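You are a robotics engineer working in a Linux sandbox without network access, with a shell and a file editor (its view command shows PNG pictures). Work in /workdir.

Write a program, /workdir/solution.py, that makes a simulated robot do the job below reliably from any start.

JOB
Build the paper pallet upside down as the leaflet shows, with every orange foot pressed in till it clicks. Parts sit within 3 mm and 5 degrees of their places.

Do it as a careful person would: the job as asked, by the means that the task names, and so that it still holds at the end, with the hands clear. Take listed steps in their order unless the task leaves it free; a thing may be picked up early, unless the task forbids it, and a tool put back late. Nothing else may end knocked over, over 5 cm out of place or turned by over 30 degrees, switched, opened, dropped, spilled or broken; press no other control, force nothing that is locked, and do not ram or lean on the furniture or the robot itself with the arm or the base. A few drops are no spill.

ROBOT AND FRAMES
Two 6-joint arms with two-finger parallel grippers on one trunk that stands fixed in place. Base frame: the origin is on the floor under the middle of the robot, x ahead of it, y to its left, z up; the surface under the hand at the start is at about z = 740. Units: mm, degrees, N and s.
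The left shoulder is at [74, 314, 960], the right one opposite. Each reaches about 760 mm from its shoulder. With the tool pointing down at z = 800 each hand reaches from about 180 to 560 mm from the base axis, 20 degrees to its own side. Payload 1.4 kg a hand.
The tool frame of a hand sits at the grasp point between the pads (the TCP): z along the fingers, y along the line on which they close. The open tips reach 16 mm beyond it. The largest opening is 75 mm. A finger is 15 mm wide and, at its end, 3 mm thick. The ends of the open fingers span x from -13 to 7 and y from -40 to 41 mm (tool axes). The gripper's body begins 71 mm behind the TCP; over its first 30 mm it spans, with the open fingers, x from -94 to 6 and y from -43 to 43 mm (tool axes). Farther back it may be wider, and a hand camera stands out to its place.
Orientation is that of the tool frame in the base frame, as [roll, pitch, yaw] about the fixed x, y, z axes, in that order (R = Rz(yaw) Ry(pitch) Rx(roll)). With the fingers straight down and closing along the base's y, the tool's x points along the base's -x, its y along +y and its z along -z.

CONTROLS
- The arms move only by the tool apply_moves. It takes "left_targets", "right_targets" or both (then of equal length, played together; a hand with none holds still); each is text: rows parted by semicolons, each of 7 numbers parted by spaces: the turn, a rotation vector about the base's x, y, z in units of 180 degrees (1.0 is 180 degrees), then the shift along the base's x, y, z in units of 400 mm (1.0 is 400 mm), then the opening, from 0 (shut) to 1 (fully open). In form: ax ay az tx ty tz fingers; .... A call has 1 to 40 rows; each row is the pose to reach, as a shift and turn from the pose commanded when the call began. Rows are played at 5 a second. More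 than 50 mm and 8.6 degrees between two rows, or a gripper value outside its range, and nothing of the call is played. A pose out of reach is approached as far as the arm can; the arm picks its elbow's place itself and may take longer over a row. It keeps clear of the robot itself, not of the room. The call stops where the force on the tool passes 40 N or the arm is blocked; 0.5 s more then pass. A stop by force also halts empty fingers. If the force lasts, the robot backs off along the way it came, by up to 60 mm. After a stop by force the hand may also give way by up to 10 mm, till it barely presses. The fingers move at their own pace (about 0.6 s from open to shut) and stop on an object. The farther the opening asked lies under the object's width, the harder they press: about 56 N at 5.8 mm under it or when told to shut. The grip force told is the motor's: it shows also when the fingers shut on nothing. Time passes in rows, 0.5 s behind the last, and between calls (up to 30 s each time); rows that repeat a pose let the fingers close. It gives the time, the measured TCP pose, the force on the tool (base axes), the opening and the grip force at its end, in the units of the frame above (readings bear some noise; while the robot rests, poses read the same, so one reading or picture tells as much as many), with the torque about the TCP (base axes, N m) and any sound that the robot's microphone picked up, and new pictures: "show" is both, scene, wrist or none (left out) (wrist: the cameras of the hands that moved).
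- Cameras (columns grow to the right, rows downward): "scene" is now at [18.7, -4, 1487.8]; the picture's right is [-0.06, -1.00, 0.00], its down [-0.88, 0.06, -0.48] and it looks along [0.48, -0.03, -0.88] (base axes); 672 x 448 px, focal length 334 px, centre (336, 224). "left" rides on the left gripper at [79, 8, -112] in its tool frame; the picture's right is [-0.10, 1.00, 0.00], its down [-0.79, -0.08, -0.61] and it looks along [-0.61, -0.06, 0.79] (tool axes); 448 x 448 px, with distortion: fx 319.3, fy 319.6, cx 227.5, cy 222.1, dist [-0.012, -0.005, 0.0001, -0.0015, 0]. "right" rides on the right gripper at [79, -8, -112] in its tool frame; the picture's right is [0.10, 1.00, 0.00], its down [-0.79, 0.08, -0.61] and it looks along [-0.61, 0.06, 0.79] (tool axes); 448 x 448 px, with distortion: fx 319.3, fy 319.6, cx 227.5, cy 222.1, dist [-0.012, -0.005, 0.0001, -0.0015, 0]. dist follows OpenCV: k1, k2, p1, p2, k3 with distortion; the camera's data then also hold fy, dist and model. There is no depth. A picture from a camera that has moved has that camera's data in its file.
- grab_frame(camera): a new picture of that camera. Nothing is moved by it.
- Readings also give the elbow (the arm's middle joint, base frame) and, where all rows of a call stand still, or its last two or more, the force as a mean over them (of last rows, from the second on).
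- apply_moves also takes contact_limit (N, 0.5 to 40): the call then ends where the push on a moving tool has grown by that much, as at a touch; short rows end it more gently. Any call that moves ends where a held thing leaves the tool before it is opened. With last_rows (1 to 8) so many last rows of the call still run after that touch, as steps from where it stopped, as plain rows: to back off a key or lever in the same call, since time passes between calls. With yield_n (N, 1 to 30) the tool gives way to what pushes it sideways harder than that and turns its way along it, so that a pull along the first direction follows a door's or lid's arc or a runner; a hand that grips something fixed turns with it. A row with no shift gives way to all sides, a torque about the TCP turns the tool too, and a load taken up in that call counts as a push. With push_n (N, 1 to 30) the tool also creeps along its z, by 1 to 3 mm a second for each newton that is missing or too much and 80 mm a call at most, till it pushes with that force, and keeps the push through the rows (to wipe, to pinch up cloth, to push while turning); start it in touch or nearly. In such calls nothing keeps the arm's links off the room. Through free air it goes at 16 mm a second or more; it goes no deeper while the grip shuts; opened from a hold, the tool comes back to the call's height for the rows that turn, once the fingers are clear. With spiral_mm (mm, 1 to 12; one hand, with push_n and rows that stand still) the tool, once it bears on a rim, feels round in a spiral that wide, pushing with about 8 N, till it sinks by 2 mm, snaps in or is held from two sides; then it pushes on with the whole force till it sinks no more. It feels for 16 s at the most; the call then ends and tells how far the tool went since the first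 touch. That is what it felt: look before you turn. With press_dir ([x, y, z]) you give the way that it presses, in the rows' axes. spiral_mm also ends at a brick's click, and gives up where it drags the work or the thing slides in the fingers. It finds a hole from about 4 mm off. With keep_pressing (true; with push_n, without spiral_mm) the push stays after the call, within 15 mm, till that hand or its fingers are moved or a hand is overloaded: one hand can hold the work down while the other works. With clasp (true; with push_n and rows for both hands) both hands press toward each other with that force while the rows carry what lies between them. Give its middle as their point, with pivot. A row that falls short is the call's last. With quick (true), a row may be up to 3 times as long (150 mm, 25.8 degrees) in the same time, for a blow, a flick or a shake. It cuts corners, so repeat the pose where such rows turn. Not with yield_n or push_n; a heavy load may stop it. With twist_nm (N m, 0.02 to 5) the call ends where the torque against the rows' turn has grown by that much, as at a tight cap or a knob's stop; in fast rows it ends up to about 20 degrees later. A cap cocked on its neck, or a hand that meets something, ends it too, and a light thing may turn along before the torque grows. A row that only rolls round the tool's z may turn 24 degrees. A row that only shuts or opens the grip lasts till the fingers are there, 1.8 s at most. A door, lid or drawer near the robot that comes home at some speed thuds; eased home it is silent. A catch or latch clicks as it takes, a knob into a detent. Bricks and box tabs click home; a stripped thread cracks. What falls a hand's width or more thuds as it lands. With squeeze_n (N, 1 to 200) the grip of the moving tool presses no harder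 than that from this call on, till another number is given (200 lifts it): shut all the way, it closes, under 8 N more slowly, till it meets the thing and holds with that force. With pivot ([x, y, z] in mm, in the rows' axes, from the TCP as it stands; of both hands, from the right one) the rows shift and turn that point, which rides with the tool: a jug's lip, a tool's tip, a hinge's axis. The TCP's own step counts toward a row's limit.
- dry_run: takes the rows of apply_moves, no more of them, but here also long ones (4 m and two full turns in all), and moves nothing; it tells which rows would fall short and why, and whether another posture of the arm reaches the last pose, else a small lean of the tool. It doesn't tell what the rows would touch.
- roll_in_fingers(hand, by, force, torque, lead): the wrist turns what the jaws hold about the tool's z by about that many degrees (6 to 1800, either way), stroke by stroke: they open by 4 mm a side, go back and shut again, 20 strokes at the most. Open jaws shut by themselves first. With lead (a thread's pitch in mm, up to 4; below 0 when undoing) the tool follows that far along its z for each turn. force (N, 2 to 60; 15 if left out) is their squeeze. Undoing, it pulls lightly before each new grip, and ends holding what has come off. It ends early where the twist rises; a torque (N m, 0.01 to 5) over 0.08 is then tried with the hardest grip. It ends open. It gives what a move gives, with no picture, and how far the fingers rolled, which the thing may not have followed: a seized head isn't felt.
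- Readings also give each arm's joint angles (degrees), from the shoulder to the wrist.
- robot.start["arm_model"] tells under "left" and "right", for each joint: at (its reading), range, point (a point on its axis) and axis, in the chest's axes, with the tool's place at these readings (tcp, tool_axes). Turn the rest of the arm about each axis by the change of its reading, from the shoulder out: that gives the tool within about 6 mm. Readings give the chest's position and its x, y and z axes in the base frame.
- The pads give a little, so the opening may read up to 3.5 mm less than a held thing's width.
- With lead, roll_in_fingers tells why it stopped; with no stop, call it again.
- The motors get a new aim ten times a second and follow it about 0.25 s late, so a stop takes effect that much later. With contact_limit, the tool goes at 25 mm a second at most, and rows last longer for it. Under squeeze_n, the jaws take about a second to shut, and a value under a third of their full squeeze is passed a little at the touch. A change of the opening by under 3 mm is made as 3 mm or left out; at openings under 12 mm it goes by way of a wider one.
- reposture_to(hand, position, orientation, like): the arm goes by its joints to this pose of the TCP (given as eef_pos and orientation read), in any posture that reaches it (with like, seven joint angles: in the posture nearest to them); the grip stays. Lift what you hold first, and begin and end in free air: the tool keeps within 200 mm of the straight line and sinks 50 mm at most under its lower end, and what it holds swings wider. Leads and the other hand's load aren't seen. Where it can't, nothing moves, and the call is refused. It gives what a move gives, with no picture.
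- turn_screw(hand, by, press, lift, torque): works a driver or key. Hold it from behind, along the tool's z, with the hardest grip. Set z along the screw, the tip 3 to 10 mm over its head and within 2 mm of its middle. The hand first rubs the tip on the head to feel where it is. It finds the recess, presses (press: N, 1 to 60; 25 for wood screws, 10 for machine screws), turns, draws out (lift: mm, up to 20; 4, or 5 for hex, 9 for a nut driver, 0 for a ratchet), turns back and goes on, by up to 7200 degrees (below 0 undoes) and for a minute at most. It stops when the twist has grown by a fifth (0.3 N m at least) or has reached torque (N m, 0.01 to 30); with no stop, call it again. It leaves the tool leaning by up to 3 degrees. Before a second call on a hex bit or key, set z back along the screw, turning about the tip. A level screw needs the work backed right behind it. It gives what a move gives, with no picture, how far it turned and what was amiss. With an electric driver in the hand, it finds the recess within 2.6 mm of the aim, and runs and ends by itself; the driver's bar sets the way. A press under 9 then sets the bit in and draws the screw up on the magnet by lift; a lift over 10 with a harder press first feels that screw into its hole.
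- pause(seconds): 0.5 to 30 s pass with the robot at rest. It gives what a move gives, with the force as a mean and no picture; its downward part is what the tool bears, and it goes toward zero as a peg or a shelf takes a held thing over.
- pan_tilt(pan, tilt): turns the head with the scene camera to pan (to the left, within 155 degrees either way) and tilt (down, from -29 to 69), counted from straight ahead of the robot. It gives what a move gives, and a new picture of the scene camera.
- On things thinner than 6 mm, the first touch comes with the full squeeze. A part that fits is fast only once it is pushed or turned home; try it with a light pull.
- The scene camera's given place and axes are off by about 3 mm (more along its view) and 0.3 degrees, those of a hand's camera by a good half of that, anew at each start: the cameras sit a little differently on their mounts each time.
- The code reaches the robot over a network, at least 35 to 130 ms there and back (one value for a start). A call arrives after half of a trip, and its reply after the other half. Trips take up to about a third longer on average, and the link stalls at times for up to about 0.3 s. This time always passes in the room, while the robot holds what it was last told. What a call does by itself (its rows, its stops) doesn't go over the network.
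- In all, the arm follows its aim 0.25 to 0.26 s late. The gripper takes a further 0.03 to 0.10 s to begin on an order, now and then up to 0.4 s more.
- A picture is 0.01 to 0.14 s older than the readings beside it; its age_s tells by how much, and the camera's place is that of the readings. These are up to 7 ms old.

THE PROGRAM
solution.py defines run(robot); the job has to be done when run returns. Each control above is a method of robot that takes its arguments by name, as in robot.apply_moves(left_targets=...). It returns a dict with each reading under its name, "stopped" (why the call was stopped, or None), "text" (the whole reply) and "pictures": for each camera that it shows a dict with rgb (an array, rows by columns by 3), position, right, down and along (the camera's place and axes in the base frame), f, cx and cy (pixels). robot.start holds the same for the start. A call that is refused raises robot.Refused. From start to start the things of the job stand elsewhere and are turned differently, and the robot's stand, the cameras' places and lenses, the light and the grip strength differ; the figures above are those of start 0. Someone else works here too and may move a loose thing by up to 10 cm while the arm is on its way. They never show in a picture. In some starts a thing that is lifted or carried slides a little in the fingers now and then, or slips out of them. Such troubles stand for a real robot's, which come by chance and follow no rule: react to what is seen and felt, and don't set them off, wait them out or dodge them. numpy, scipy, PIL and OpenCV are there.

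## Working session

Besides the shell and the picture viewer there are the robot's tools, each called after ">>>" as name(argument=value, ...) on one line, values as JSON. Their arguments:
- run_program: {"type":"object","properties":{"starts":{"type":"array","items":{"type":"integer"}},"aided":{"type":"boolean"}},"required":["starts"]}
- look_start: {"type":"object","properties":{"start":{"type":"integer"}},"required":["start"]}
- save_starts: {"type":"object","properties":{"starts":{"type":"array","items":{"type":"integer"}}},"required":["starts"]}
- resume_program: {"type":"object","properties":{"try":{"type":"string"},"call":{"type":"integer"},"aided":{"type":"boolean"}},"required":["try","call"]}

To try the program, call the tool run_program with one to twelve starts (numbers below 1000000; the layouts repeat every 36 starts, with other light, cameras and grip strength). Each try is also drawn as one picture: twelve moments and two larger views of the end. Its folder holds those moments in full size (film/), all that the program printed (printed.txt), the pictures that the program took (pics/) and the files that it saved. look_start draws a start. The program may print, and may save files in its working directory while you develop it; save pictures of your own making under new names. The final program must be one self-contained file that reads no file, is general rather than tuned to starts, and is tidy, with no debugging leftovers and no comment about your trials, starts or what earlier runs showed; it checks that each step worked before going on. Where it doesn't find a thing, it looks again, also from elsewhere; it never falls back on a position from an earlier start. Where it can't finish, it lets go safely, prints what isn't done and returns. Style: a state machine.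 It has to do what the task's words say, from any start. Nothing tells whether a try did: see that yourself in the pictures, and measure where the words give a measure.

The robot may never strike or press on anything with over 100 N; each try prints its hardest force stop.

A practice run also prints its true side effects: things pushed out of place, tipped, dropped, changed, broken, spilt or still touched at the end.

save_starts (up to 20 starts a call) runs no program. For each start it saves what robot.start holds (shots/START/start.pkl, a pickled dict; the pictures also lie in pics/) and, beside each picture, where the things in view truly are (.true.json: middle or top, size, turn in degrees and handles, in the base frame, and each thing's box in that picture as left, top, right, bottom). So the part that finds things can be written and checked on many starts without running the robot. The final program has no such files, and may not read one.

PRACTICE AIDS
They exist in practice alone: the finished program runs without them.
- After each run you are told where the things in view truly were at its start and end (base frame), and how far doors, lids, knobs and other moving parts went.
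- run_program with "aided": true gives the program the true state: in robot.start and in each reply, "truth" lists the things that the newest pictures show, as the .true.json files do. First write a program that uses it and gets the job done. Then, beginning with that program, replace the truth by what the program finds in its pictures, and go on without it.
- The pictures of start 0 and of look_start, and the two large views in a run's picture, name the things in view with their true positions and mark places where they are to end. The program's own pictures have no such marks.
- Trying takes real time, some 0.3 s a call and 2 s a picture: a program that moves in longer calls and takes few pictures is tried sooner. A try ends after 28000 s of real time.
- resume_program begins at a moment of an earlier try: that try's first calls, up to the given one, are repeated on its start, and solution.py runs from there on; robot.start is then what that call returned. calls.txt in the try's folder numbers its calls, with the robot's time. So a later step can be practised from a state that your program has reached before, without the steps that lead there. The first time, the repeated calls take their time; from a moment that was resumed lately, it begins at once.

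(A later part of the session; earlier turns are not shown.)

```bash
cd /workdir; cat src/i_hand.py
```

```text
# -------------------------------------------------------------------- hand

PARKED = np.array([-75.0, 0, 95, 85, 90, -30])
SQUEEZE = 25.0
CARRY_HEIGHT = TABLE + 165  # A runner that tips in the fingers still passes over the cores.
TIP_CREEP = 7.0  # The fingertips creep outward by so much as they bear on a foot.
WIDE = (10, 6, 4, 3, 2, 2)
SWEEP = [(330, 0, 0), (480, 40, 15), (590, 150, 35), (600, 380, 35), (500, 580, 25), (420, 300, 5), (270, 560, 0), (250, 250, -10)]


class Entry:
    """How a kind of part goes in: tipped about its end, so that one edge catches, then slid home and set upright."""

    def __init__(self, end, lean, start, finish, within):
        self.end, self.lean, self.start, self.finish, self.within = pose(end * UP), lean, start, finish, within

    def pose(self, level, way, along, height, lean=1.0):
        """The pose of the part's end: so far along the way, with its lowest edge so high."""
        edge = CORE_RADIUS * math.sin(math.radians(lean * self.lean)) * np.linalg.norm(way)
        return nudged(level @ self.end, np.r_[along * way + (height + edge) * UP, lean * self.lean * np.cross(UP, way)])


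ENTRIES = {"core": Entry(-CORE_HALF, 12, -2.5, 1.5, 2.2), "runner": Entry(-RUNNER_HALF[2], 8, 1.2, -1.0, 1.2),
           "foot": Entry(-FOOT_HALF, 0, 0, 0, 1.4)}


class Hand(Arm):
    """An arm with its camera and the part that it holds."""

    def __init__(self, link, side, world):
        super().__init__(link, side)
        self.world = world
        self.held = self.hold = self.sight = None

    @property
    def obstacles(self):
        return [thing for thing in self.world.things if thing is not self.held] + ROBOT_BODY

    def view(self):
        """A picture from the hand with the gripper masked, and the camera's pose on the tool."""
        view, tool = self.link.view(self.side), self.tool
        mount = inverse(self.read_pose()) @ view.camera
        view.camera = tool @ mount
        finger = [(x, y, z) for z, back, front, inner, outer in finger_rows(self.width)
                  for x in (back, front + 1) for y in (inner - 2, outer + 2)]
        finger += [(x, self.width / 2 + y, FINGER_END + 2) for x in (-7, 7) for y in (-2, 5)]
        body = [(x, y, z) for x in (-96, 8) for y in (-62, 62) for z in (-62, -90)]
        for solid in (finger, np.array(finger) * [1, -1, 1], body):
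            paint(view.free, view.pixels(carry(tool, solid)), 0)
        return view, mount

    def follow_held(self, view):
        """Fits the held part's pose between the fingers, then masks it."""
        part, tool = self.held, self.tool
        axes = np.kron(np.eye(2), tool[:3, :3].T)
        part.at = tool @ self.hold
        end_on = part.kind == "foot" and angle_between(part.axis, view.eye - part.place) < 12
        spreads = ([1.5, 2, 1.5, 0.7, 1.5, 0.7], [10 if part.kind == "runner" else 6, 2, 6] + ([0.7] * 3 if end_on else [3, 10, 3]))
        best_fit(view, part, [Freedom([part], tool[:3, 3], axes * np.c_[spread]) for spread in spreads], self.obstacles)
        self.hold = inverse(tool) @ part.at
        view.free[widened(view.covered_by(part), 2) > 0] = 0

    def fit_surroundings(self, view, loaded):
        """Fits the camera and the things near it, leaving out parts that don't match; also tells if most did."""
        world, tool = self.world, self.tool
        doubt = self.calibration.doubt(self.q, self.way) + loaded * np.diag([1.5, 1.5, 2.5, 0.3, 0.3, 0.3]) ** 2
        camera = Freedom(None, tool[:3, 3], np.linalg.cholesky(doubt).T)
        parts = [part for part in world.parts if part is not self.held and np.linalg.norm(part.place - tool[:3, 3]) < 300]
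        screens = [thing for thing in self.obstacles if thing not in [world.deck] + parts]
        expected = 0
        for attempt in range(3):
            riders = [part for part in parts if part in world.seated()]
            freedoms = [Freedom.level([world.deck] + riders, 2, 0.5)] * world.jolted
            freedoms += [Freedom.level([part], *((0.7, 0.3) if part in riders else (3, 3))) for part in parts]
            fit = Fit(view, [world.deck] + parts, [camera] + freedoms, screens)
            (fit.search() if np.trace(doubt[:3, :3]) > 60 else fit).refine(WIDE)
            if riders and self.held and self.held.kind == "runner":
                self.check_rim(fit, min(riders, key=lambda part: np.linalg.norm(part.place - view.eye)))
            expected = max(expected, fit.shown.sum())
            wrong = [part for part, shown in zip(parts, fit.shown[1:]) if shown > 3 and fit.count(part) < 0.55 * shown]
            if not wrong or attempt == 2:
                break
            fit.undo()
            parts, screens = [part for part in parts if part not in wrong], screens + wrong
        return fit, not fit.contradicts(world.deck) and (expected < 25 or fit.matched.sum() > 0.35 * expected)

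    def check_rim(self, fit, core):
        """Through the held runner's hole, one edge of a core's rim may pass for the other: tries a rim's width either way."""
        if core.kind != "core" or core.distance(fit.view.eye) > 110 or fit.count(core) < 2 or fit.share(core) > 0.7:
            return
        first = fit.amounts
        step = np.linalg.solve(fit.freedoms[0].twists, np.r_[(CORE_RADIUS - CORE_BORE) * self.held.at[:3, 0], 0, 0, 0])
        for sense in (-1, 1, 0):
            fit.apply(first + sense * np.pad(step, (0, len(first) - 6)))
            if fit.refine().share(core) > 0.8:
                break
        say("   rim", sense, fit.count(core), fit.share(core))  #DEV

    def look(self, loaded=False):
        """Learns from a picture where the tool and the things round it truly are; looks twice if it makes no sense."""
        world, deck_before, trust = self.world, self.world.deck.at, self.calibration.P.copy()
        for last in (False, True):
            view, mount = self.view()
            if self.held:
                self.follow_held(view)
            fit, plausible = self.fit_surroundings(view, loaded)
            note("look", view, fit)  #DEV
            say("   look" + " IMPLAUSIBLE" * (not plausible), " ".join("%s%d/%d" % (p.kind[0], m, s) for p, m, s in zip(fit.parts, fit.matched, fit.shown) if s), twist_between(self.tool, view.camera @ inverse(mount)))  #DEV
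            if plausible or last:
                break
            fit.undo()
            self.calibration.distrust()
            self.link.call("pause", seconds=0.5)
        vague = last and fit.matched.sum() < 50
        if vague or fit.contradicts(world.deck):
            fit.undo()
            self.calibration.P = trust
        if fit.contradicts(world.deck):
            raise Mishap("the deck is not where it was")
        seen, self.sight = view.camera @ inverse(mount), fit
        for part in world.seated():
            if part not in fit.parts:
                part.at = world.deck.at @ inverse(deck_before) @ part.at
        if not loaded and not vague:
            self.calibration.learn(self.q, self.way, seen, fit.covariance(fit.freedoms[0]))
        if self.held:
            self.held.at = seen @ self.hold

    def match(self, part):
        """The share of a part's edges that the last picture bears out."""
        guess, others = Part(part.kind, part.at), [thing for thing in self.obstacles if thing is not part]
        return Fit(self.sight.view, [guess], [Freedom.level([guess], 1.5, 1.5)], others).refine((4, 3, 2)).share(guess)

    def inspect(self, part):
        """Fits a part to the last picture, allowing that it is raised or tilted; tells whether it is there."""
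        tilt, slot = 2 if part.kind == "runner" else 6, self.world.slot_at(part)
        best = (0.0, part.at)
        for at in [part.at] + ([nearest_pose(part, at) for at in slot.guesses()] if slot else []):
            part.at = at
            freedoms = [Freedom.level([part], 1.5, 0.7, 0.5), Freedom.level([part], 3, 2, 4, tilt),
                        Freedom.level([part], 7, 4, 5, 2 * tilt)]
            share = best_fit(self.sight.view, part, freedoms[part.kind == "runner":], self.obstacles)
            best = (share, part.at) if share > best[0] + 0.07 else best
            if best[0] > 0.75:
                break
        part.at = best[1]
        return best[0] > (0.8 if slot and slot.kind == "core" and slot.shows(self.sight.view) else 0.6)

    def inspect_propped(self, part):
        """Tries whether a part lies on or against others; tells whether it was found so."""
        best = (0.6, None)
        for at in part.propped():
            guess = Part(part.kind, at)
            fit = Fit(self.sight.view, [guess], [Freedom.level([guess], 5, 4, 7, 8)],
                      [thing for thing in self.world.things if thing is not part]).refine(WIDE)
            if fit.count(guess) > 25 and guess.bottom > TABLE - 6:
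                best = max(best, (fit.share(guess), guess.at), key=lambda match: match[0])
        say("   propped", best[0], best[1] is not None and twist_between(part.at, best[1]))  #DEV
        if best[1] is not None:
            part.at, part.seen_from = best[1], None
        return best[1] is not None

    def find(self, part):
        """Makes sure where a loose part lies; one that is not there is forgotten."""
        self.look()
        world, slot = self.world, self.world.slot_at(part)
        if not slot:
            if part in self.sight.parts and self.sight.share(part) > 0.7:
                return
            others = [thing for thing in world.things if thing is not part]
            survey = Survey(self.sight.view, world.outline)
            found, quality = survey.likeliest(part.kind, survey.evidence(part.kind, others), world.ground(part.place), others)
            say("   refound", quality, found and (found.place, found.axis))  #DEV
            if quality > 0.72:
                part.at = nearest_pose(part, found.at)
                return
        if not self.inspect(part) and not self.inspect_propped(part):
            world.forget(part)
            world.doubted.append(part.place)
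            if slot:
                slot.seen_empty = True
            raise Mishap("a %s is not where it was" % part.kind)

    def sweep(self):
        """Looks over this side of the table from above for the missing parts, till one is found."""
        world, known = self.world, len(self.world.parts)
        for x, y, lean in SWEEP:
            place = np.array([x, y * SIDES[self.side], TABLE + 200])
            tool = pose(place, rot_z(heading(place - arm_base(self.side))) @ rot_y(-lean) @ DOWN)
            if len(world.parts) == known and np.isfinite(reach_costs(self, tool[None], self.opening, self.obstacles)[0]):
                self.travel(tool)
                self.look()
                world.seek_parts(Survey(self.sight.view, world.outline))
        self.park()

    def travel(self, goal):
        """Goes to a tool pose by the lowest way that keeps clear of all things."""
        balls = hand_balls(self.side, max(self.width, self.opening))
        if self.held:
            load = part_balls(self.held)
            balls = np.vstack([balls, np.c_[carry(self.hold, load[:, :3]), load[:, 3]]])
        start, ways = self.tool, []
        lowest = CARRY_HEIGHT if self.held and self.held.kind == "runner" else min(start[2, 3], goal[2, 3])
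        for level in lowest + np.arange(0, 301, 30):
            first, last = (raised(end, max(0.0, level - end[2, 3])) for end in (start, goal))
            rise, sink = self.line(start, first, 25), self.line(last, goal, 20)
            over = self.calibration.joints(last)
            path = np.clip([self.q] + rise + list(np.linspace(rise[-1], over, 24)) + sink, JOINT_LOW + 2, JOINT_HIGH - 2)
            tools = np.array([self.calibration.tool(q) for q in path])
            gaps = clearance(tools, balls, self.obstacles)
            run = np.r_[0, np.cumsum(np.linalg.norm(np.diff(tools[:, :3, 3], axis=0), axis=1))]
            wanted = np.minimum(22, np.minimum(gaps[0] + 0.15 * run, gaps[-1] + 0.15 * (run[-1] - run)))
            ways.append(((gaps - wanted).min(), np.vstack([path[1:len(rise) + 3], path[[-len(sink) - 1]], path[-len(sink) - 1:]])))
            if ways[-1][0] > -2:
                break
        lack, path = max(ways, key=lambda way: way[0])
        if lack < -2: say("   tight way", round(lack, 1))  #DEV
        if lack < -18:
            raise Mishap("the %s arm finds no clear way" % self.side)
        self.follow(path, rest=2)

    def park(self):
        if np.abs(self.q - PARKED).max() > 5:
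            self.travel(self.calibration.tool(PARKED))
        if self.held:
            self.held.at = self.tool @ self.hold

    def approach(self, goal, within):
        """Goes in to a pose, and once more with most of its miss taken off if it comes to rest too far from it."""
        start = self.tool
        self.glide(goal, 6, free=False)
        miss = goal[:3, 3] - self.tool[:3, 3]
        say("   approach", miss)  #DEV
        if np.linalg.norm(miss) > within:
            self.glide(nudged(goal, 0.6 * twist_between(goal, start)), 8, free=False)
            self.glide(shifted(goal, np.clip(0.65 * miss, -6, 6)), 6, free=False)
            say("   again", goal[:3, 3] - self.tool[:3, 3])  #DEV

    def take(self, transfer):
        """Grips and lifts the part that has just been found."""
        part, grasp = transfer.part, transfer.grasp
        grip = inverse(transfer.origin) @ transfer.take
        goal, change = part.at @ grip, twist_between(transfer.origin, part.at)
        gap = clearance(np.array([goal, backed_off(goal, 0.35)]), hand_balls(self.side, self.opening), self.obstacles).min()
        say("   found", change, "gap", round(gap, 1))  #DEV
        beyond = np.linalg.norm(self.calibration.overreach(goal))
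        if np.linalg.norm(change[:3]) > 20 or np.linalg.norm(change[3:]) > 15 or gap < -3 or beyond > 6:
            raise Mishap("a %s lies otherwise than planned" % part.kind)
        before = self.match(part)
        self.glide(backed_off(goal, 0.35))
        self.look()
        if self.match(part) < 0.7 * before:
            raise Mishap("a %s is gone from before the fingers" % part.kind)
        self.approach(part.at @ grip, 3.0)
        self.grip(0, 6, squeeze_n=SQUEEZE)
        say("   gripped", self.width)  #DEV
        if not grasp.width - 7 < self.width < grasp.width + 5 + abs(grasp.skew) / 3:
            self.let_go(grasp.opening)
            raise Mishap("the fingers missed a %s" % part.kind)
        self.held, self.hold = part, inverse(self.tool) @ part.at
        self.hold = nudged(self.hold, np.r_[0, -self.hold[1, 3], 0, 0, 0, 0] * (not grasp.skew))
        self.lift()
        self.look()

    def lift(self):
        """Lifts the held part; a lying one is first drawn out from under any runner that overhangs it."""
        part, out = self.held, self.tool
        points, lying = np.vstack(part.hulls()), abs(part.axis[2]) < 0.6
        roofs = [roof for roof in self.world.seated() if lying and roof.kind == "runner" and roof.place[2] > part.place[2] + 15]
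        shifts = np.array([length * way for length in range(0, 61, 10) for way in SPINS[::2, :3, 0]])
        free = [all(roof.distance((points + by) * [1, 1, 0] + roof.place * UP).min() > 2 for roof in roofs) for by in shifts]
        if any(free) and not free[0]:
            tools = np.array([shifted(out, by + 3 * UP) for by in shifts[free]])
            gaps = clearance(tools, hand_balls(self.side, self.width), self.world.seated())
            out = tools[(np.linalg.norm(shifts[free], axis=1) - 5 * np.minimum(gaps, 3)).argmin()]
            say("   drawn out", (out - self.tool)[:3, 3])  #DEV
            self.glide(out, 5, free=False)
        self.glide(raised(out, 70))

    def let_go(self, opening):
        self.held = None
        self.grip(opening)
        self.glide(backed_off(self.tool))

    def unload(self):
        """As a last resort, lowers what is held over the deck till it touches, and lets go."""
        place = self.world.deck.place + [-60, 80 * SIDES[self.side], 200]
        with suppress(Mishap):
            self.travel(pose(place, rot_z(heading(place - arm_base(self.side))) @ rot_y(-15) @ DOWN))
            drop = Part(self.held.kind, self.tool @ self.hold).bottom - self.world.ground(place)[2]
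            self.play(self.line(self.tool, raised(self.tool, -drop), 5), contact_limit=12)
        self.let_go(72)

    def check_room(self, goal):
        """Makes sure that the hand, as it now holds its part, can bring it to this pose."""
        tool = goal @ inverse(self.hold)
        gap = clearance(tool[None], hand_balls(self.side, self.width), self.obstacles)[0]
        say("   room", round(gap, 1), np.linalg.norm(self.calibration.overreach(tool)))  #DEV
        if gap < -5 or np.linalg.norm(self.calibration.overreach(tool)) > 8:
            raise Mishap("a %s lies awkwardly in the fingers" % self.held.kind)

    def set_down(self, goal, put, opening):
        """Puts the held part down on a level surface, much as planned."""
        part = self.held
        self.travel(raised(put, 45))
        self.look()
        rest = Part(part.kind, put @ self.hold)
        if abs(goal[2, 2]) > 0.9:
            rest.at = nearest_pose(rest, goal)
        floor = Part(part.kind, goal).bottom
        rest.at = raised(rest.at, floor - rest.bottom)
        self.check_room(rest.at)
        for sink in (3, 8):
            self.glide(raised(rest.at, -sink) @ inverse(self.hold), 5, free=False)
            self.look(loaded=True)
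            say("   down", twist_between(rest.at, part.at), round(part.bottom - floor, 1))  #DEV
            if part.bottom < floor + 2:
                break
        part.at = part.at_rest(floor)
        self.let_go(opening)

    def way_in(self, slot):
        """The direction in which the held part can best be tipped over its slot; zero if in none."""
        level, entry = nearest_pose(self.held, slot.aim), ENTRIES[slot.kind]
        ways = [sense * level[:3, 1] for sense in (-1, 1)] if slot.kind == "runner" else SPINS[::2, :3, 0]
        tools = np.array([entry.pose(level, way, 0, 0) for way in ways]) @ inverse(self.hold @ entry.end)
        costs = reach_costs(self, tools, self.width, self.obstacles)
        return ways[costs.argmin()] if entry.lean and np.isfinite(costs.min()) else np.zeros(3)

    def seat(self, slot, put):
        """Brings the held part into its slot, trying again with each miss taken off; tells whether it is in."""
        part, entry, touch = self.held, ENTRIES[slot.kind], FIRST_TOUCH[slot.kind]
        self.travel(raised(put, touch + 45))
        self.look()
        way, offset, misses, tries = self.way_in(slot), np.zeros(6), 0, 0
        say("   way", way, way @ self.tool[:3, :3])  #DEV
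        for attempt in range(20):
            level = slot.trial(part, tries)
            self.check_room(level)
            command = nudged(entry.pose(level, way, entry.start, touch + 4), offset) @ inverse(self.hold @ entry.end)
            joints = self.calibration.joints(command)
            self.descend(command, 16)
            self.look()
            level, grip = slot.trial(part, tries), inverse(self.hold @ entry.end)
            miss = twist_between(entry.pose(level, way, entry.start, touch + 4), part.at @ entry.end)
            error = twist_between(self.calibration.tool(joints) @ inverse(grip), part.at @ entry.end)
            offset += (-error - offset) * (0.7 if attempt else 1) * [1, 1, 1, 0, 0, slot.kind == "runner"]
            off = np.linalg.norm(miss[:2]) + HOLE_OUT * abs(math.radians(miss[5])) * (slot.kind == "runner")
            say("   hover", attempt, "miss", miss, "error", error, self.force)  #DEV
            compare(self, part)  #DEV
            if error[2] > 16:
                return False
            misses += 1
            if off > entry.within * (0.8 + 0.2 * misses):
                continue
            depth = touch - 12 if slot.kind == "foot" else -3
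            steps = [(entry.start, depth, 1), (entry.finish, depth, 1), (0, depth, 0)] if way.any() else [(0, depth, 0)]
            poses = [self.tool] + [entry.pose(level, way, *step) @ grip for step in steps]
            poses[1] = shifted(poses[1], miss[:3] * [1, 1, 0])
            self.follow([q for a, b in zip(poses, poses[1:]) for q in self.line(a, b, 3.5)], free=False)
            self.world.jolted, misses, tries = True, 0, tries + 1
            self.look(loaded=True)
            say("   peck", attempt, twist_between(nearest_pose(part, slot.aim), part.at), slot.heights(part), self.force)  #DEV
            compare(self, part)  #DEV
            if slot.heights(part).max() < touch - (3.5 if slot.kind == "runner" else 6):
                if slot.kind == "foot":
                    self.glide(raised(poses[-1], -depth), 6, free=False)
                return True
            if tries > 6:
                break
        return False

    def press(self, slot, tool):
        """Presses a foot with the shut fingers, harder and harder till it clicks; tells whether it did."""
        touch = inverse(slot.part.at) @ tool
        self.opening = 0
        self.travel(backed_off(tool, 0.6))
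        self.look()
        say("   foot match", self.match(slot.part), slot.shows(self.sight.view))  #DEV
        if slot.presses == 2 and not slot.alarms and self.match(slot.part) < 0.2:
            slot.alarms, slot.seen_empty = 1, True
            self.world.forget(slot.part)
            raise Mishap("a foot that does not click is not to be seen in its hole")
        middle = slot.part.at @ touch
        tool = shifted(middle, TIP_CREEP * unit((arm_base(self.side) - slot.part.place) * [1, 1, 0]))
        self.glide(raised(tool, 22))
        self.approach(raised(tool, 7), 3.5)
        self.glide(raised(self.tool, -10), 3, free=False)
        light, clicks = self.aim, self.link.clicks
        with suppress(Mishap):  # The arm stops by itself where it can press no harder.
            for force in range(12, 37, 2 + 2 * slot.presses):
                self.play([light + self.bearing(force)] * 2)
                say("   force", force, self.force, (self.tool - middle)[:3, 3])  #DEV
                off = (self.tool - middle)[:3, 3]
                slid = np.linalg.norm(off[:2]) > 14.5 or off[2] < -13
                if self.link.clicks > clicks or slid or np.linalg.norm(self.force) > 34:
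                    break
            self.play([light] * 2)
        self.glide(backed_off(tool, 0.6))
        return self.link.clicks > clicks

    def rake(self, transfer):
        """Strokes the part that has just been found toward the robot."""
        moved = transfer.part.place - transfer.origin[:3, 3]
        if np.linalg.norm(moved) > 20:
            raise Mishap("a %s lies otherwise than planned" % transfer.part.kind)
        self.glide(raised(shifted(transfer.take, moved), 25))
        self.look()
        moved = transfer.part.place - transfer.origin[:3, 3]
        self.glide(raised(shifted(transfer.take, moved), -3), 4, free=False)
        say("   hooked", transfer.take[:3, 3] + moved - self.tool[:3, 3], self.force)  #DEV
        self.link.view(self.side)  #DEV
        self.glide(shifted(transfer.put, moved), 4, free=False)
        say("   raked", transfer.put[:3, 3] + moved - self.tool[:3, 3], self.force)  #DEV
        self.link.view(self.side)  #DEV
        self.glide(raised(self.tool, 70))

    def pull(self, transfer):
        """Draws a board along with the shut fingers in one of its holes, making up for what the wrist yields."""
        board, hook = transfer.part, inverse(transfer.origin) @ transfer.take
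        self.opening = 0
        self.travel(raised(board.at @ hook, 70))
        self.look()
        hook, by = board.at @ hook, (transfer.put - transfer.take)[:3, 3]
        if np.linalg.norm((hook - transfer.take)[:3, 3]) > 20:
            raise Mishap("a %s lies otherwise than planned" % board.kind)
        self.glide(raised(hook, 35))
        self.approach(raised(hook, 20), 3.0)
        self.glide(hook, 5, free=False)
        way = unit(by)
        goal, extra = shifted(hook, by + (RECESS_RADIUS - 5) * way), 0.0
        for _ in range(3):
            self.glide(shifted(goal, extra * way), 4, free=False)
            short = (goal - self.tool)[:3, 3] @ way
            say("   pulled", short, goal[:3, 3] - self.tool[:3, 3], self.force)  #DEV
            if short < 4:
                break
            extra = min(extra + short, 30)
        self.glide(shifted(self.tool, -8 * way), 4, free=False)
        self.glide(raised(self.tool, 80))
```

```bash
cd /workdir; cat src/j_job.py; cat src/h_planner.py
```

```text
# --------------------------------------------------------------------- job

MOST_TRANSFERS, MOST_MISHAPS, MOST_SEARCHES, MOST_PULLS, MOST_PRESSES = 80, 30, 4, 5, 4
HEAD_POSES = [dict(pan=0, tilt=58), dict(pan=-20, tilt=52), dict(pan=20, tilt=52)]


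class Job:
    """The state machine: each state does one step, checks it, and gives the next state."""

    def __init__(self, robot):
        self.troubles = (Mishap, robot.Refused)
        self.link, self.world = Link(robot), World()
        self.hands = [Hand(self.link, side, self.world) for side in SIDES]
        self.planner = Planner(self.hands, self.world)
        self.transfer = self.failed = None
        self.uncalibrated = list(self.hands)
        self.transfers = self.mishaps = self.searches = self.pulls = 0

    def run(self):
        state = self.prepare
        while state:
            say("==", state.__name__)  #DEV
            checkpoint(self, state)  #DEV
            try:
                state = state()
            except self.troubles as trouble:
                print("Trouble:", trouble)
                say("TROUBLE", trouble)  #DEV
                self.failed, self.mishaps = state, self.mishaps + 1
                spare = MOST_MISHAPS - self.mishaps
                state = self.recover if spare > 0 else self.give_up if spare > -3 else self.report

    def prepare(self):
        for hand in self.hands:
            hand.follow([PARKED], rest=2)
        self.link.call("pan_tilt", **HEAD_POSES[0])
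        return self.survey

    def survey(self):
        """With both arms out of the way, sees where everything lies."""
        for hand in self.hands:
            hand.park()
        if not self.world.update(self.link.view("scene"), [hand.held for hand in self.hands]):
            self.link.call("pan_tilt", **HEAD_POSES[(self.mishaps + 1) % len(HEAD_POSES)])
            raise Mishap("the deck is not to be seen")
        compare_world(self.world)  #DEV
        if any(hand.held for hand in self.hands):
            return self.set_aside
        return self.calibrate if self.uncalibrated else self.plan

    def search(self):
        """Looks again from elsewhere for the parts that are missing or seem out of reach."""
        world = self.world
        self.searches += 1
        for part in world.loose():
            world.forget(part)
        del world.doubted[::2]
        for slot in world.slots:
            slot.seen_empty = False
        for head in HEAD_POSES[::-1]:
            self.link.call("pan_tilt", **head)
            world.update(self.link.view("scene"), [])
        for hand in self.hands:
            if any(map(world.missing, STEPS)):
                hand.sweep()
        return self.plan

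    def calibrate(self):
        """Learns from pictures of the deck where each hand truly is."""
        while self.uncalibrated:
            hand = self.uncalibrated[-1]
            side, hand.calibration = SIDES[hand.side], Calibration(hand.side)
            for x, y, z, yaw, pitch in ((-100, 80, 220, -20, 0), (-50, 150, 190, -70, 10), (-40, 60, 150, 10, 0)):
                hand.travel(pose(self.world.deck.place + [x, side * y, z], rot_z(side * yaw) @ rot_y(pitch) @ DOWN))
                hand.look()
            hand.park()
            self.uncalibrated.pop()
        return self.plan

    def plan(self):
        slots = [slot for slot in self.world.slots if slot.part is None]
        if not slots or self.transfers >= MOST_TRANSFERS:
            return self.press
        if self.pulls < MOST_PULLS:
            self.transfer = self.planner.deck_pull()
            self.pulls += 1 if self.transfer else MOST_PULLS
            if self.transfer:
                say("PULL", self.transfer.arm.side, self.transfer.take[:3, 3], self.transfer.goal[:3, 3] - self.world.deck.place, round(self.transfer.cost, 1))  #DEV
                return self.pull if self.transfer.part is self.world.deck else self.sight
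        self.transfers += 1
        self.transfer = t = self.planner.next_transfer([slot for slot in slots if slot.kind == slots[0].kind])
        if t: say("PLAN", t.part.kind, t.arm.side, t.part.place, "->", t.goal[:3, 3], "slot" if t.slot else "", "a%d l%d s%d k%d" % (t.grasp.along, t.grasp.lean, t.grasp.short, t.grasp.skew), round(t.cost, 1))  #DEV
        return self.sight if self.transfer else self.search if self.searches < MOST_SEARCHES else self.press

    def pull(self):
        self.transfer.arm.pull(self.transfer)
        return self.survey

    def sight(self):
        """Looks at the part from close by; one that already sits in a slot stays there."""
        hand, part = self.transfer.arm, self.transfer.part
        part.failures += 1
        hand.opening = self.transfer.grasp.opening
        hand.travel(backed_off(self.transfer.take))
        hand.find(part)
        slot = self.world.slot_at(part)
        if slot and slot.holds(part):
            slot.fill(part)
            return self.survey
        return {STROKE: self.rake, HOOK: self.pull}.get(self.transfer.grasp, self.take)

    def rake(self):
        self.transfer.arm.rake(self.transfer)
        return self.survey

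    def take(self):
        self.transfer.arm.take(self.transfer)
        return self.seat if self.transfer.slot else self.set_down

    def set_down(self):
        transfer = self.transfer
        transfer.arm.set_down(transfer.goal, transfer.put, transfer.grasp.opening)
        transfer.part.failures -= 1
        if transfer.grasp not in GRASPS[transfer.part.kind]:
            self.planner.fetched.append(transfer.part)
        return self.survey

    def seat(self):
        hand, slot, part = self.transfer.arm, self.transfer.slot, self.transfer.part
        slot.seen_empty = False
        if not hand.seat(slot, self.transfer.put):
            raise Mishap("a %s does not go in" % part.kind)
        part.at = slot.settled(part)
        hand.let_go(self.transfer.grasp.opening)
        return self.check

    def check(self):
        """Sees whether the part that was let go sits in its slot."""
        hand, slot, part = self.transfer.arm, self.transfer.slot, self.transfer.part
        hand.look()
        if not hand.inspect(part):
            self.world.forget(part)
            raise Mishap("a %s is not where it was let go" % part.kind)
        compare(hand, part)  #DEV
        if not slot.holds(part):
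            raise Mishap("a %s does not sit in its place" % part.kind)
        slot.fill(part)
        return self.survey

    def press(self):
        """Presses each foot, and again while a click is lacking: a foot may have clicked as it was put in."""
        feet = [slot for slot in self.world.slots if slot.kind == "foot" and slot.part]
        most = MOST_PRESSES if self.link.clicks < len(feet) else 1
        slots = [slot for slot in feet if not slot.clicked and slot.presses < most]
        if not slots:
            return self.finish
        slot = min(slots, key=lambda slot: (slot.presses, -slot.at[1, 3]))
        slot.presses += 1
        choice = self.planner.press(slot)
        if choice:
            hand, tool = choice
            for other in self.hands:
                if other is not hand:
                    other.park()
            slot.clicked = hand.press(slot, tool)
            say("PRESSED", slot.at[:3, 3], slot.clicked, self.link.sounds)  #DEV
        return self.press

    def recover(self):
        """Lifts the hands clear, forgets a part that has left the fingers, and shuns the pose that failed."""
        if self.failed in (self.sight, self.take, self.rake, self.pull):
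            self.transfer.arm.failed_poses.append(self.transfer.take)
        elif self.failed in (self.set_down, self.seat, self.check):
            self.transfer.arm.failed_poses.append(self.transfer.put)
        for hand in self.hands:
            if hand.held and hand.width < self.transfer.grasp.width - 9:
                self.world.forget(hand.held)
                hand.held = None
            if np.abs(hand.q - PARKED).max() > 5 and hand.tool[2, 3] < TABLE + 180:
                hand.glide(raised(hand.tool, 40))
        return self.set_aside if self.transfer and self.transfer.arm.held and self.failed != self.set_aside else self.survey

    def set_aside(self):
        """Frees a hand that still holds a part after a mishap."""
        hand, grasp = self.transfer.arm, self.transfer.grasp
        aside = self.planner.set_aside(hand, grasp)
        if aside:
            hand.set_down(aside.goal, aside.put, grasp.opening)
        else:
            hand.set_down(self.transfer.origin, self.transfer.take, grasp.opening)
        return self.survey if self.mishaps < MOST_MISHAPS else self.press

    def give_up(self):
        """Puts down what is held, and presses the feet that are in."""
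        for hand in self.hands:
            if hand.held and self.failed != self.set_aside:
                return self.set_aside
            if hand.held:
                hand.unload()
        return self.press

    def finish(self):
        for hand in self.hands:
            hand.park()
        self.link.view("scene")  #DEV
        compare_world(self.world)  #DEV
        return self.report

    def report(self):
        slots = self.world.slots
        lacks = ["%d of the %s parts not in place" % (count, kind) for kind in STEPS
                 for count in [COUNTS[kind] - sum(slot.kind == kind and slot.part is not None for slot in slots)] if count]
        unclicked = COUNTS["foot"] - self.link.clicks
        lacks += ["%d feet not clicked in" % unclicked] * (unclicked > 0)
        print("Not done: " + ", ".join(lacks) if lacks else "The pallet is built, and all six feet clicked.")


def run(robot):
    Job(robot).run()


# ---------------------------------------------------------------- planning

RELAY_COST, RAKE_COST = 0.9, 0.6
ROLLING_RADIUS, EASY_REACH = 204.0, 570.0
MOST_DECK_SHIFT, MOST_DECK_TURN = 41.0, 18.0
GYRATIONS = {"deck": 190.0, "runner": 130.0}
RAKE_TURNS = np.array([rot_z(yaw) @ rot_y(-lean) @ DOWN @ rot_z(roll)
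                       for yaw in (-20, 0, 20) for lean in range(22, 77, 6) for roll in range(-90, 91, 30)])


def dragged(board, point, by):
    """The deck or a runner as it lies once one of its points has been drawn along."""
    lever = np.cross(UP, point - board.place) / GYRATIONS[board.kind]
    shift = np.linalg.solve(np.eye(3) + np.outer(lever, lever), by)
    return Part(board.kind, nudged(board.at, np.r_[shift, 0, 0, math.degrees(lever @ shift / GYRATIONS[board.kind])]))


class Planner:
    """Chooses the next transfer: straight to a slot, by way of a free spot, or to get at a part."""

    def __init__(self, arms, world):
        self.arms, self.world = arms, world
        self.fetched = []

    def nearest_arm(self, place):
        return min(self.arms, key=lambda arm: np.linalg.norm(place - arm_base(arm.side)))

    def stand(self, part, things, cost=0.0, grasps=None):
        obstacles = [thing for thing in things if thing is not part] + ROBOT_BODY
        return Stand(part, self.arms, grasps or GRASPS[part.kind], obstacles, cost)

    def target(self, slot, things):
        """The stand in a slot. A foot is held so that the camera sees its end and the hole."""
        stand = self.stand(Part(slot.kind, slot.release), things)
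        if slot.kind == "foot":
            stand.costs += [np.inf if not -57 < grasp.lean < 15 else 0.04 * max(grasp.lean + 6, 0) for _, grasp in stand.options]
        return stand

    def free_spots(self, things, room):
        """Spots of the table with this much room round them, the roomiest of each patch, with their room."""
        spots = []
        for corner in [np.array([x, y, TABLE]) for x in (300, 440, 580) for y in range(-600, 601, 150)]:
            patch = level_grid(corner, 70, 14).reshape(-1, 3)
            gaps = np.min([thing.distance(patch + 15 * UP) for thing in things + ROBOT_BODY], axis=0)
            gaps = np.minimum(gaps, depth_inside(self.world.outline, patch) - 30)
            best = (np.minimum(gaps, room + 40) - 0.05 * np.linalg.norm(patch - corner, axis=1)).argmax()
            if gaps[best] > room:
                spots.append((patch[best], gaps[best]))
        return spots

    def relays(self, kind):
        """Stands on the deck in which the part is upright and can be taken afresh, also by the other arm."""
        deck, things = self.world.deck, self.world.things
        lanes = [(a + b) / 2 for a, b in zip(COLUMNS, COLUMNS[1:])]
        parts = [Part(kind, deck.at @ pose((x, y, DECK_HALF[2] + RESTS[kind][0][1]), rot_z(90)))
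                 for x in lanes for y in ((0,) if kind == "runner" else (-90, 0, 90))]
        others = [thing for thing in things if thing is not deck]
        return [self.stand(part, things, RELAY_COST + 0.3 * (kind == "foot")) for part in parts
                if clearance(raised(part.at, 15)[None], part_balls(part), others)[0] > 12]

    def route(self, parts, slots):
        """The cost and the first transfer of the best route from one of these parts to one of these slots."""
        things = self.world.things
        if slots[0].kind == "runner" and parts:
            base = arm_base(self.nearest_arm(np.mean([part.place for part in self.world.loose("runner")], axis=0)).side)
            slots = [max(slots, key=lambda slot: np.linalg.norm(slot.at[:3, 3] - base))]
        targets = [self.target(slot, [thing for thing in things if [thing] != parts]) for slot in slots]
        sources = [self.stand(part, things, part.failures) for part in parts]
        sources = [source for source in sources if np.isfinite(source.costs).any()]
        cost, first = cheapest_route(sources, [], targets)
        if sources and cost > 2 * RELAY_COST + 1:
            cost, first = cheapest_route(sources, self.relays(slots[0].kind), targets)
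        if first:
            first.slot = next((slot for slot in slots if np.allclose(slot.release, first.goal)), None)
        return cost, first

    def placement(self, part, arm, grasp, take, spots, others):
        """The transfer that sets the part, held at this tool pose, down on the handiest of these spots."""
        across = unit(take[:3, 1] - part.axis * (take[:3, 1] @ part.axis))
        level = np.array([np.cross(across, part.axis), across, part.axis]) @ part.at[:3, :3]
        rests = [(sense * tilt, height) for tilt, height in RESTS[part.kind][:2] for sense in ((1, -1) if tilt else (1,))]
        rests += [(180, CORE_HALF)] * (part.kind == "core")
        rests = [pose(height * UP, rot_y(tilt) @ level) for tilt, height in rests]
        rests.append(shifted(nearest_pose(part, part.at_rest(0)), -part.place * [1, 1, 0]))
        goals = np.array([pose(spot, rot_z(turn)) @ rest for spot, _ in spots for rest in rests for turn in range(0, 360, 20)])
        puts, out = goals @ inverse(part.at) @ take, (goals[:, :3, 3] - arm_base(arm.side))[:, :2]
        costs = np.repeat([math.exp((48 - gap) / 20) for _, gap in spots], len(goals) // len(spots))
        costs += ((np.linalg.norm(out, axis=1) - 400) / 130) ** 2 + 0.4 * (1 + (unit(out) * goals[:, :2, 2]).sum(axis=1))
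        lying = np.abs(goals[:, 2, 2]) < 0.5
        costs += {"core": 3.0 * lying, "foot": 1.5 * ~lying, "runner": 0}[part.kind]
        costs += 0.5 * reach_costs(arm, puts, grasp.opening, others + ROBOT_BODY)
        for best in np.argsort(costs)[:np.isfinite(costs).sum()]:
            goal, balls = goals[best][None], part_balls(part)
            if clearance(raised(goal, 2 - clearance(goal, balls, [])[0]), balls, others)[0] > 0:
                return Transfer(part, arm, grasp, take, puts[best], costs[best], goals[best])
        return None

    def spots_for(self, part, others):
        return self.free_spots(others, 60 if part.kind == "runner" else 48)

    def set_aside(self, hand, grasp):
        """The transfer that frees a hand of what it holds, or None."""
        part = Part(hand.held.kind, hand.tool @ hand.hold)
        others = [thing for thing in self.world.things if thing is not hand.held]
        spots = self.spots_for(part, others)
        return self.placement(part, hand, grasp, hand.tool, spots, others) if spots else None

    def fetch(self, part, things, away_from=None):
        """The transfer that sets the part down where it is easy to take, or None."""
        others = [thing for thing in things if thing is not part]
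        stand = Stand(part, self.arms, AWKWARD_GRASPS[part.kind], things + ROBOT_BODY)
        spots = [(spot, gap) for spot, gap in self.spots_for(part, others)
                 if away_from is None or np.linalg.norm(spot - away_from) > 200]
        best, order = None, np.argsort(stand.costs)
        for option in np.r_[order[:6], order[6:120:8]] if spots else ():
            if stand.costs[option] + 0.3 < (best.cost if best else np.inf):
                transfer = self.placement(part, *stand.options[option], stand.tools[option], spots, others)
                if transfer:
                    transfer.cost += stand.costs[option]
                    best = transfer if best is None or transfer.cost < best.cost else best
        slide = self.runner_pull if part.kind == "runner" else self.rake
        slide = slide(part, others) if away_from is None and not (best and best.cost < 2.2) else None
        return min(filter(None, (best, slide)), key=lambda transfer: transfer.cost, default=None)

    def rake_ways(self, part, home, others):
        """Costs, directions and lengths of the best clear ways home; a lying foot rolls round in a circle."""
        lengths, ways = np.arange(15, 226, 15), []
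        if part.kind == "foot" and abs(part.axis[2]) < 0.8:
            apex = pose(part.place - ROLLING_RADIUS * part.axis)
            tracks = [(unit(sense * np.cross(UP, part.axis) + 0.3 * unit(home)), 0.0,
                       [apex @ pose(turn=rot_z(sense * angle)) @ inverse(apex) @ part.at for angle in np.degrees(lengths / ROLLING_RADIUS)])
                      for sense in (-1, 1)]
        else:
            tracks = [(way, 3 * (way @ part.axis) ** 2, [shifted(part.at, length * way) for length in lengths[:6]])
                      for way in [rot_z(angle) @ unit(home) for angle in range(-48, 49, 12)]]
        for way, cost, poses in tracks:
            gaps = clearance(raised(poses, 8), part_balls(part), others)
            clear = np.cumprod(gaps > min(gaps[0], 2) - 1).sum()
            gains = np.linalg.norm(home) - np.linalg.norm((part.place + home - np.array(poses)[:clear, :3, 3])[:, :2], axis=1)
            if clear >= 3 and gains.max() > 15:
                slow = 0.08 * max(40 - gains[:6].max(), 0) + 0.5 * max(3 - gains[0], 0)
                ways.append((cost + 30 / gains.max() + slow, way, lengths[clear - 1]))
        return sorted(ways, key=lambda way: way[0])[:2]

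    def rake(self, part, others):
        """The stroke of the shut fingers, over a far part or in a core's bore, that draws it nearer; or None."""
        arm = self.nearest_arm(part.place)
        home = (arm_base(arm.side) - part.place) * [1, 1, 0]
        if np.linalg.norm(home) < 600:
            return None
        upright, balls, best = abs(part.axis[2]) > 0.8, hand_balls(arm.side, 0), None
        top = part.place + UP * (part.bounds()[1][2] - part.place[2] if upright else SOLIDS[part.kind][0][0][0])
        by_bore = upright and part.kind == "core"
        hooks = np.array([(-short, 8, 1.5 + short / 8) for short in (0, 4, 8)] if by_bore else
                         [(behind, depth, 25 / behind - depth / 30) for behind in (32, 40, 48, 56) for depth in (3, 10, 17)])
        turns = rot_z(heading(-home)) @ RAKE_TURNS
        for way_cost, way, length in self.rake_ways(part, home, others):
            tips = np.array([pose(top - behind * way - depth * UP, turn) for behind, depth, _ in hooks for turn in turns])
            tools, (behind, depth, costs) = tips @ pose(-FINGER_END * UP), np.repeat(hooks, len(turns), axis=0).T
            costs = RAKE_COST + costs + way_cost + 0.35 * reach_costs(arm, tools, 0, others + ROBOT_BODY)
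            options = np.argsort(costs)[:np.isfinite(costs).sum()]
            if len(options) and not by_bore:
                options = options[clearance(tools[options], balls, [part]) > -2]
            for option in options[:60]:
                stroke = 60 if by_bore else min(length + 15, 2 * behind[option])
                twist = np.r_[stroke * way - (21 - depth[option]) * UP, 12 * np.cross(unit(home), UP)]
                path = np.array([nudged(tips[option], share * twist) for share in np.linspace(0, 1, 13)]) @ pose(-FINGER_END * UP)
                askew = 0 if upright else (first_touch(path, balls, part) - part.place) @ part.axis * (part.axis @ unit(home))
                cost = costs[option] + max(askew, 0) / 12
                if (cost < (best.cost if best else np.inf) and clearance(path[3::3], balls, others).min() > 1
                        and not arm.calibration.overreach(path).any()):
                    best = Transfer(part, arm, STROKE, tools[option], path[-1], cost, shifted(part.at, 0.6 * stroke * way))
        return best

    def ways_to_fetch(self, part):
        """Costs and transfers that bring a part within easy reach, or clear a neighbour out of its way."""
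        things, fetch = self.world.things, self.fetch(part, self.world.things)
        again = 2.5 * self.fetched.count(part) + part.failures
        ways = [(fetch.cost + again, fetch)] if fetch else []
        if not fetch or fetch.cost + again > 4:
            others = [other for other in self.world.loose() if 0 < np.linalg.norm(other.place - part.place) < 230]
            for other in sorted(others, key=lambda other: np.linalg.norm(other.place - part.place))[:3]:
                fetch = self.fetch(other, things, part.place)
                if fetch:
                    freed = self.fetch(part, [thing for thing in things if thing is not other])
                    own = 0.5 * fetch.cost + 2.5 * self.fetched.count(other) + other.failures
                    ways.append((own + again + (freed.cost if freed else 12), fetch))
        return ways

    def walled_in(self):
        """The loose feet that would be much harder to take once cores and runners stand on the deck."""
        world = self.world
        fixed = [thing for thing in world.things if thing.kind not in STEPS] + ROBOT_BODY
        built = [Part(slot.kind, slot.at) for slot in world.slots]

        def cost(foot, obstacles):
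            return min(Stand(foot, self.arms, AWKWARD_GRASPS["foot"], obstacles + [foot]).costs.min(), 20)

        return [foot for foot in world.loose("foot") if world.deck.distance(foot.place) < 130 and foot not in self.fetched
                and cost(foot, fixed + built) > max(cost(foot, fixed) + 0.7, 1.8)]

    def in_the_way(self, slots):
        """The loose parts that lie where the parts of these slots have to go."""
        points = np.vstack([carry(raised(slot.at, up), part_balls(slot)[:, :3]) for slot in slots for up in (0, 30)])
        room = 12 if slots[0].kind == "runner" else 28
        return [part for part in self.world.loose() if part.distance(points).min() < room]

    def next_transfer(self, slots):
        """What to move next so that one of these slots gets filled, or None."""
        fixed = [thing for thing in self.world.things if thing not in self.world.loose()]
        slots = [slot for slot in slots if np.isfinite(self.target(slot, fixed).costs).any()]
        if not slots:
            return None
        ways = [] if self.world.seated() else [way for foot in self.walled_in() for way in self.ways_to_fetch(foot)]
        ways = [way for way in ways if way[0] < 10]
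        if not ways:
            parts = self.in_the_way(slots)[:1] or self.world.loose(slots[0].kind)
            ways = [self.route([part for part in parts if part.kind == slots[0].kind], slots)]
            if ways[0][0] > 6.5:
                ways += [(cost + 3.5, fetch) for part in parts for cost, fetch in self.ways_to_fetch(part)]
        cost, best = min(ways, key=lambda way: way[0])
        return best if np.isfinite(cost) else None

    def hardest_slot(self, deck, enough=20.0):
        """The cost of the hardest slot with the deck lying so, up to enough; far out, the arm also presses weakly."""
        fixed, slots, worst = [deck] + [thing for thing in self.world.things if thing.kind == "leaflet"], pallet_slots(deck), 0.0
        outs = [min(np.linalg.norm((slot.at[:3, 3] - arm_base(side))[:2]) for side in SIDES) for slot in slots]
        for number in np.argsort(outs)[::-1]:
            worst = max(worst, (outs[number] - EASY_REACH) / 20)
            if worst < enough:
                built = [Part(slot.kind, slot.at) for slot in slots[:number]]
                worst = max(worst, self.target(slots[number], fixed + built).costs.min())
        return min(worst, enough)

    def best_pull(self, board, holes, lengths, judge, least):
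        """The pull with the shut fingers in a hole of a board that the judge rates best, if below least; else None."""
        others, best = [thing for thing in self.world.things if thing is not board] + ROBOT_BODY, None
        for x, y in holes:
            hole = Part("foot", board.at @ pose((x, y, -FOOT_HALF - 3)))
            hooks = [(arm, np.vstack([grasp.tools(hole, arm.side) for grasp in PRESSES if abs(grasp.lean) < 20]))
                     for arm in self.arms]
            hooks = [(arm, tools, reach_costs(arm, tools, 0, others)) for arm, tools in hooks]
            hooks = [hook for hook in hooks if np.isfinite(hook[2]).any()]
            for way, length in itertools.product(SPINS[::2, :3, 0], lengths) if hooks else ():
                moved = dragged(board, hole.place, length * way)
                if depth_inside(self.world.outline, carry(moved.at, np.c_[holes, np.zeros(len(holes))])).min() < 10:
                    continue
                cost = 0.004 * length + judge(moved, least - 0.004 * length)
                for arm, tools, costs in hooks if cost < least else ():
                    costs = cost + 0.03 * (costs + reach_costs(arm, shifted(tools, (length + 25) * way), 0, others))
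                    if costs.min() < least:
                        least, hook = costs.min(), tools[costs.argmin()]
                        best = Transfer(board, arm, HOOK, hook, shifted(hook, length * way), least, moved.at)
        return best

    def deck_pull(self):
        """If a slot is hardly within reach, the short pull at the deck that helps most, or what clears its way; else None."""
        world = self.world
        others = [thing for thing in world.things if thing is not world.deck] + ROBOT_BODY

        def judge(deck, enough):
            change = twist_between(world.deck_found, deck.at)
            met = [other for other in others if deck.gap_to(other) < (15 if other.kind == "runner" else 3)]
            if (np.linalg.norm(change[:3]) > MOST_DECK_SHIFT or abs(change[5]) > MOST_DECK_TURN or 0.3 * len(met) > enough
                    or any(other.kind not in STEPS for other in met)):
                return np.inf
            return 0.3 * len(met) + self.hardest_slot(deck, enough - 0.3 * len(met))

        least = self.hardest_slot(world.deck) - 0.4
        pull = self.best_pull(world.deck, HOLES, (40, 30, 20, 10), judge, least) if least > 1.5 else None
        met = [part for part in world.loose() if pull and part.failures < 2 and Part("deck", pull.goal).gap_to(part) < 3]
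        return met and self.fetch(met[0], world.things, world.deck.place) or pull

    def runner_pull(self, runner, others):
        """The pull that draws a runner out to where the fingers have room to grip it, or None."""
        def judge(moved, enough):
            gaps = clearance(raised([runner.at, moved.at], 8), part_balls(runner), others)
            return np.inf if gaps[1] < min(gaps[0], 2) - 3 else 2 * RAKE_COST + self.stand(moved, others).costs.min()

        return self.best_pull(runner, [(-HOLE_OUT, 0), (HOLE_OUT, 0)], (70, 45), judge, 12.0)

    def press(self, slot):
        """The arm and the tool pose with which to press a foot, with the wrist as near above it as can be; or None."""
        stand = self.stand(slot.part, self.world.things, grasps=PRESSES)
        wrists = np.array([arm_chain(arm.side, arm.calibration.joints(tool))[1][2]
                           for (arm, _), tool in zip(stand.options, stand.tools)])
        costs = stand.costs + ((wrists - slot.part.place)[:, :2] ** 2).sum(axis=1) / 55 ** 2
        option = costs.argmin()
        return (stand.options[option][0], stand.tools[option]) if np.isfinite(costs[option]) else None
```

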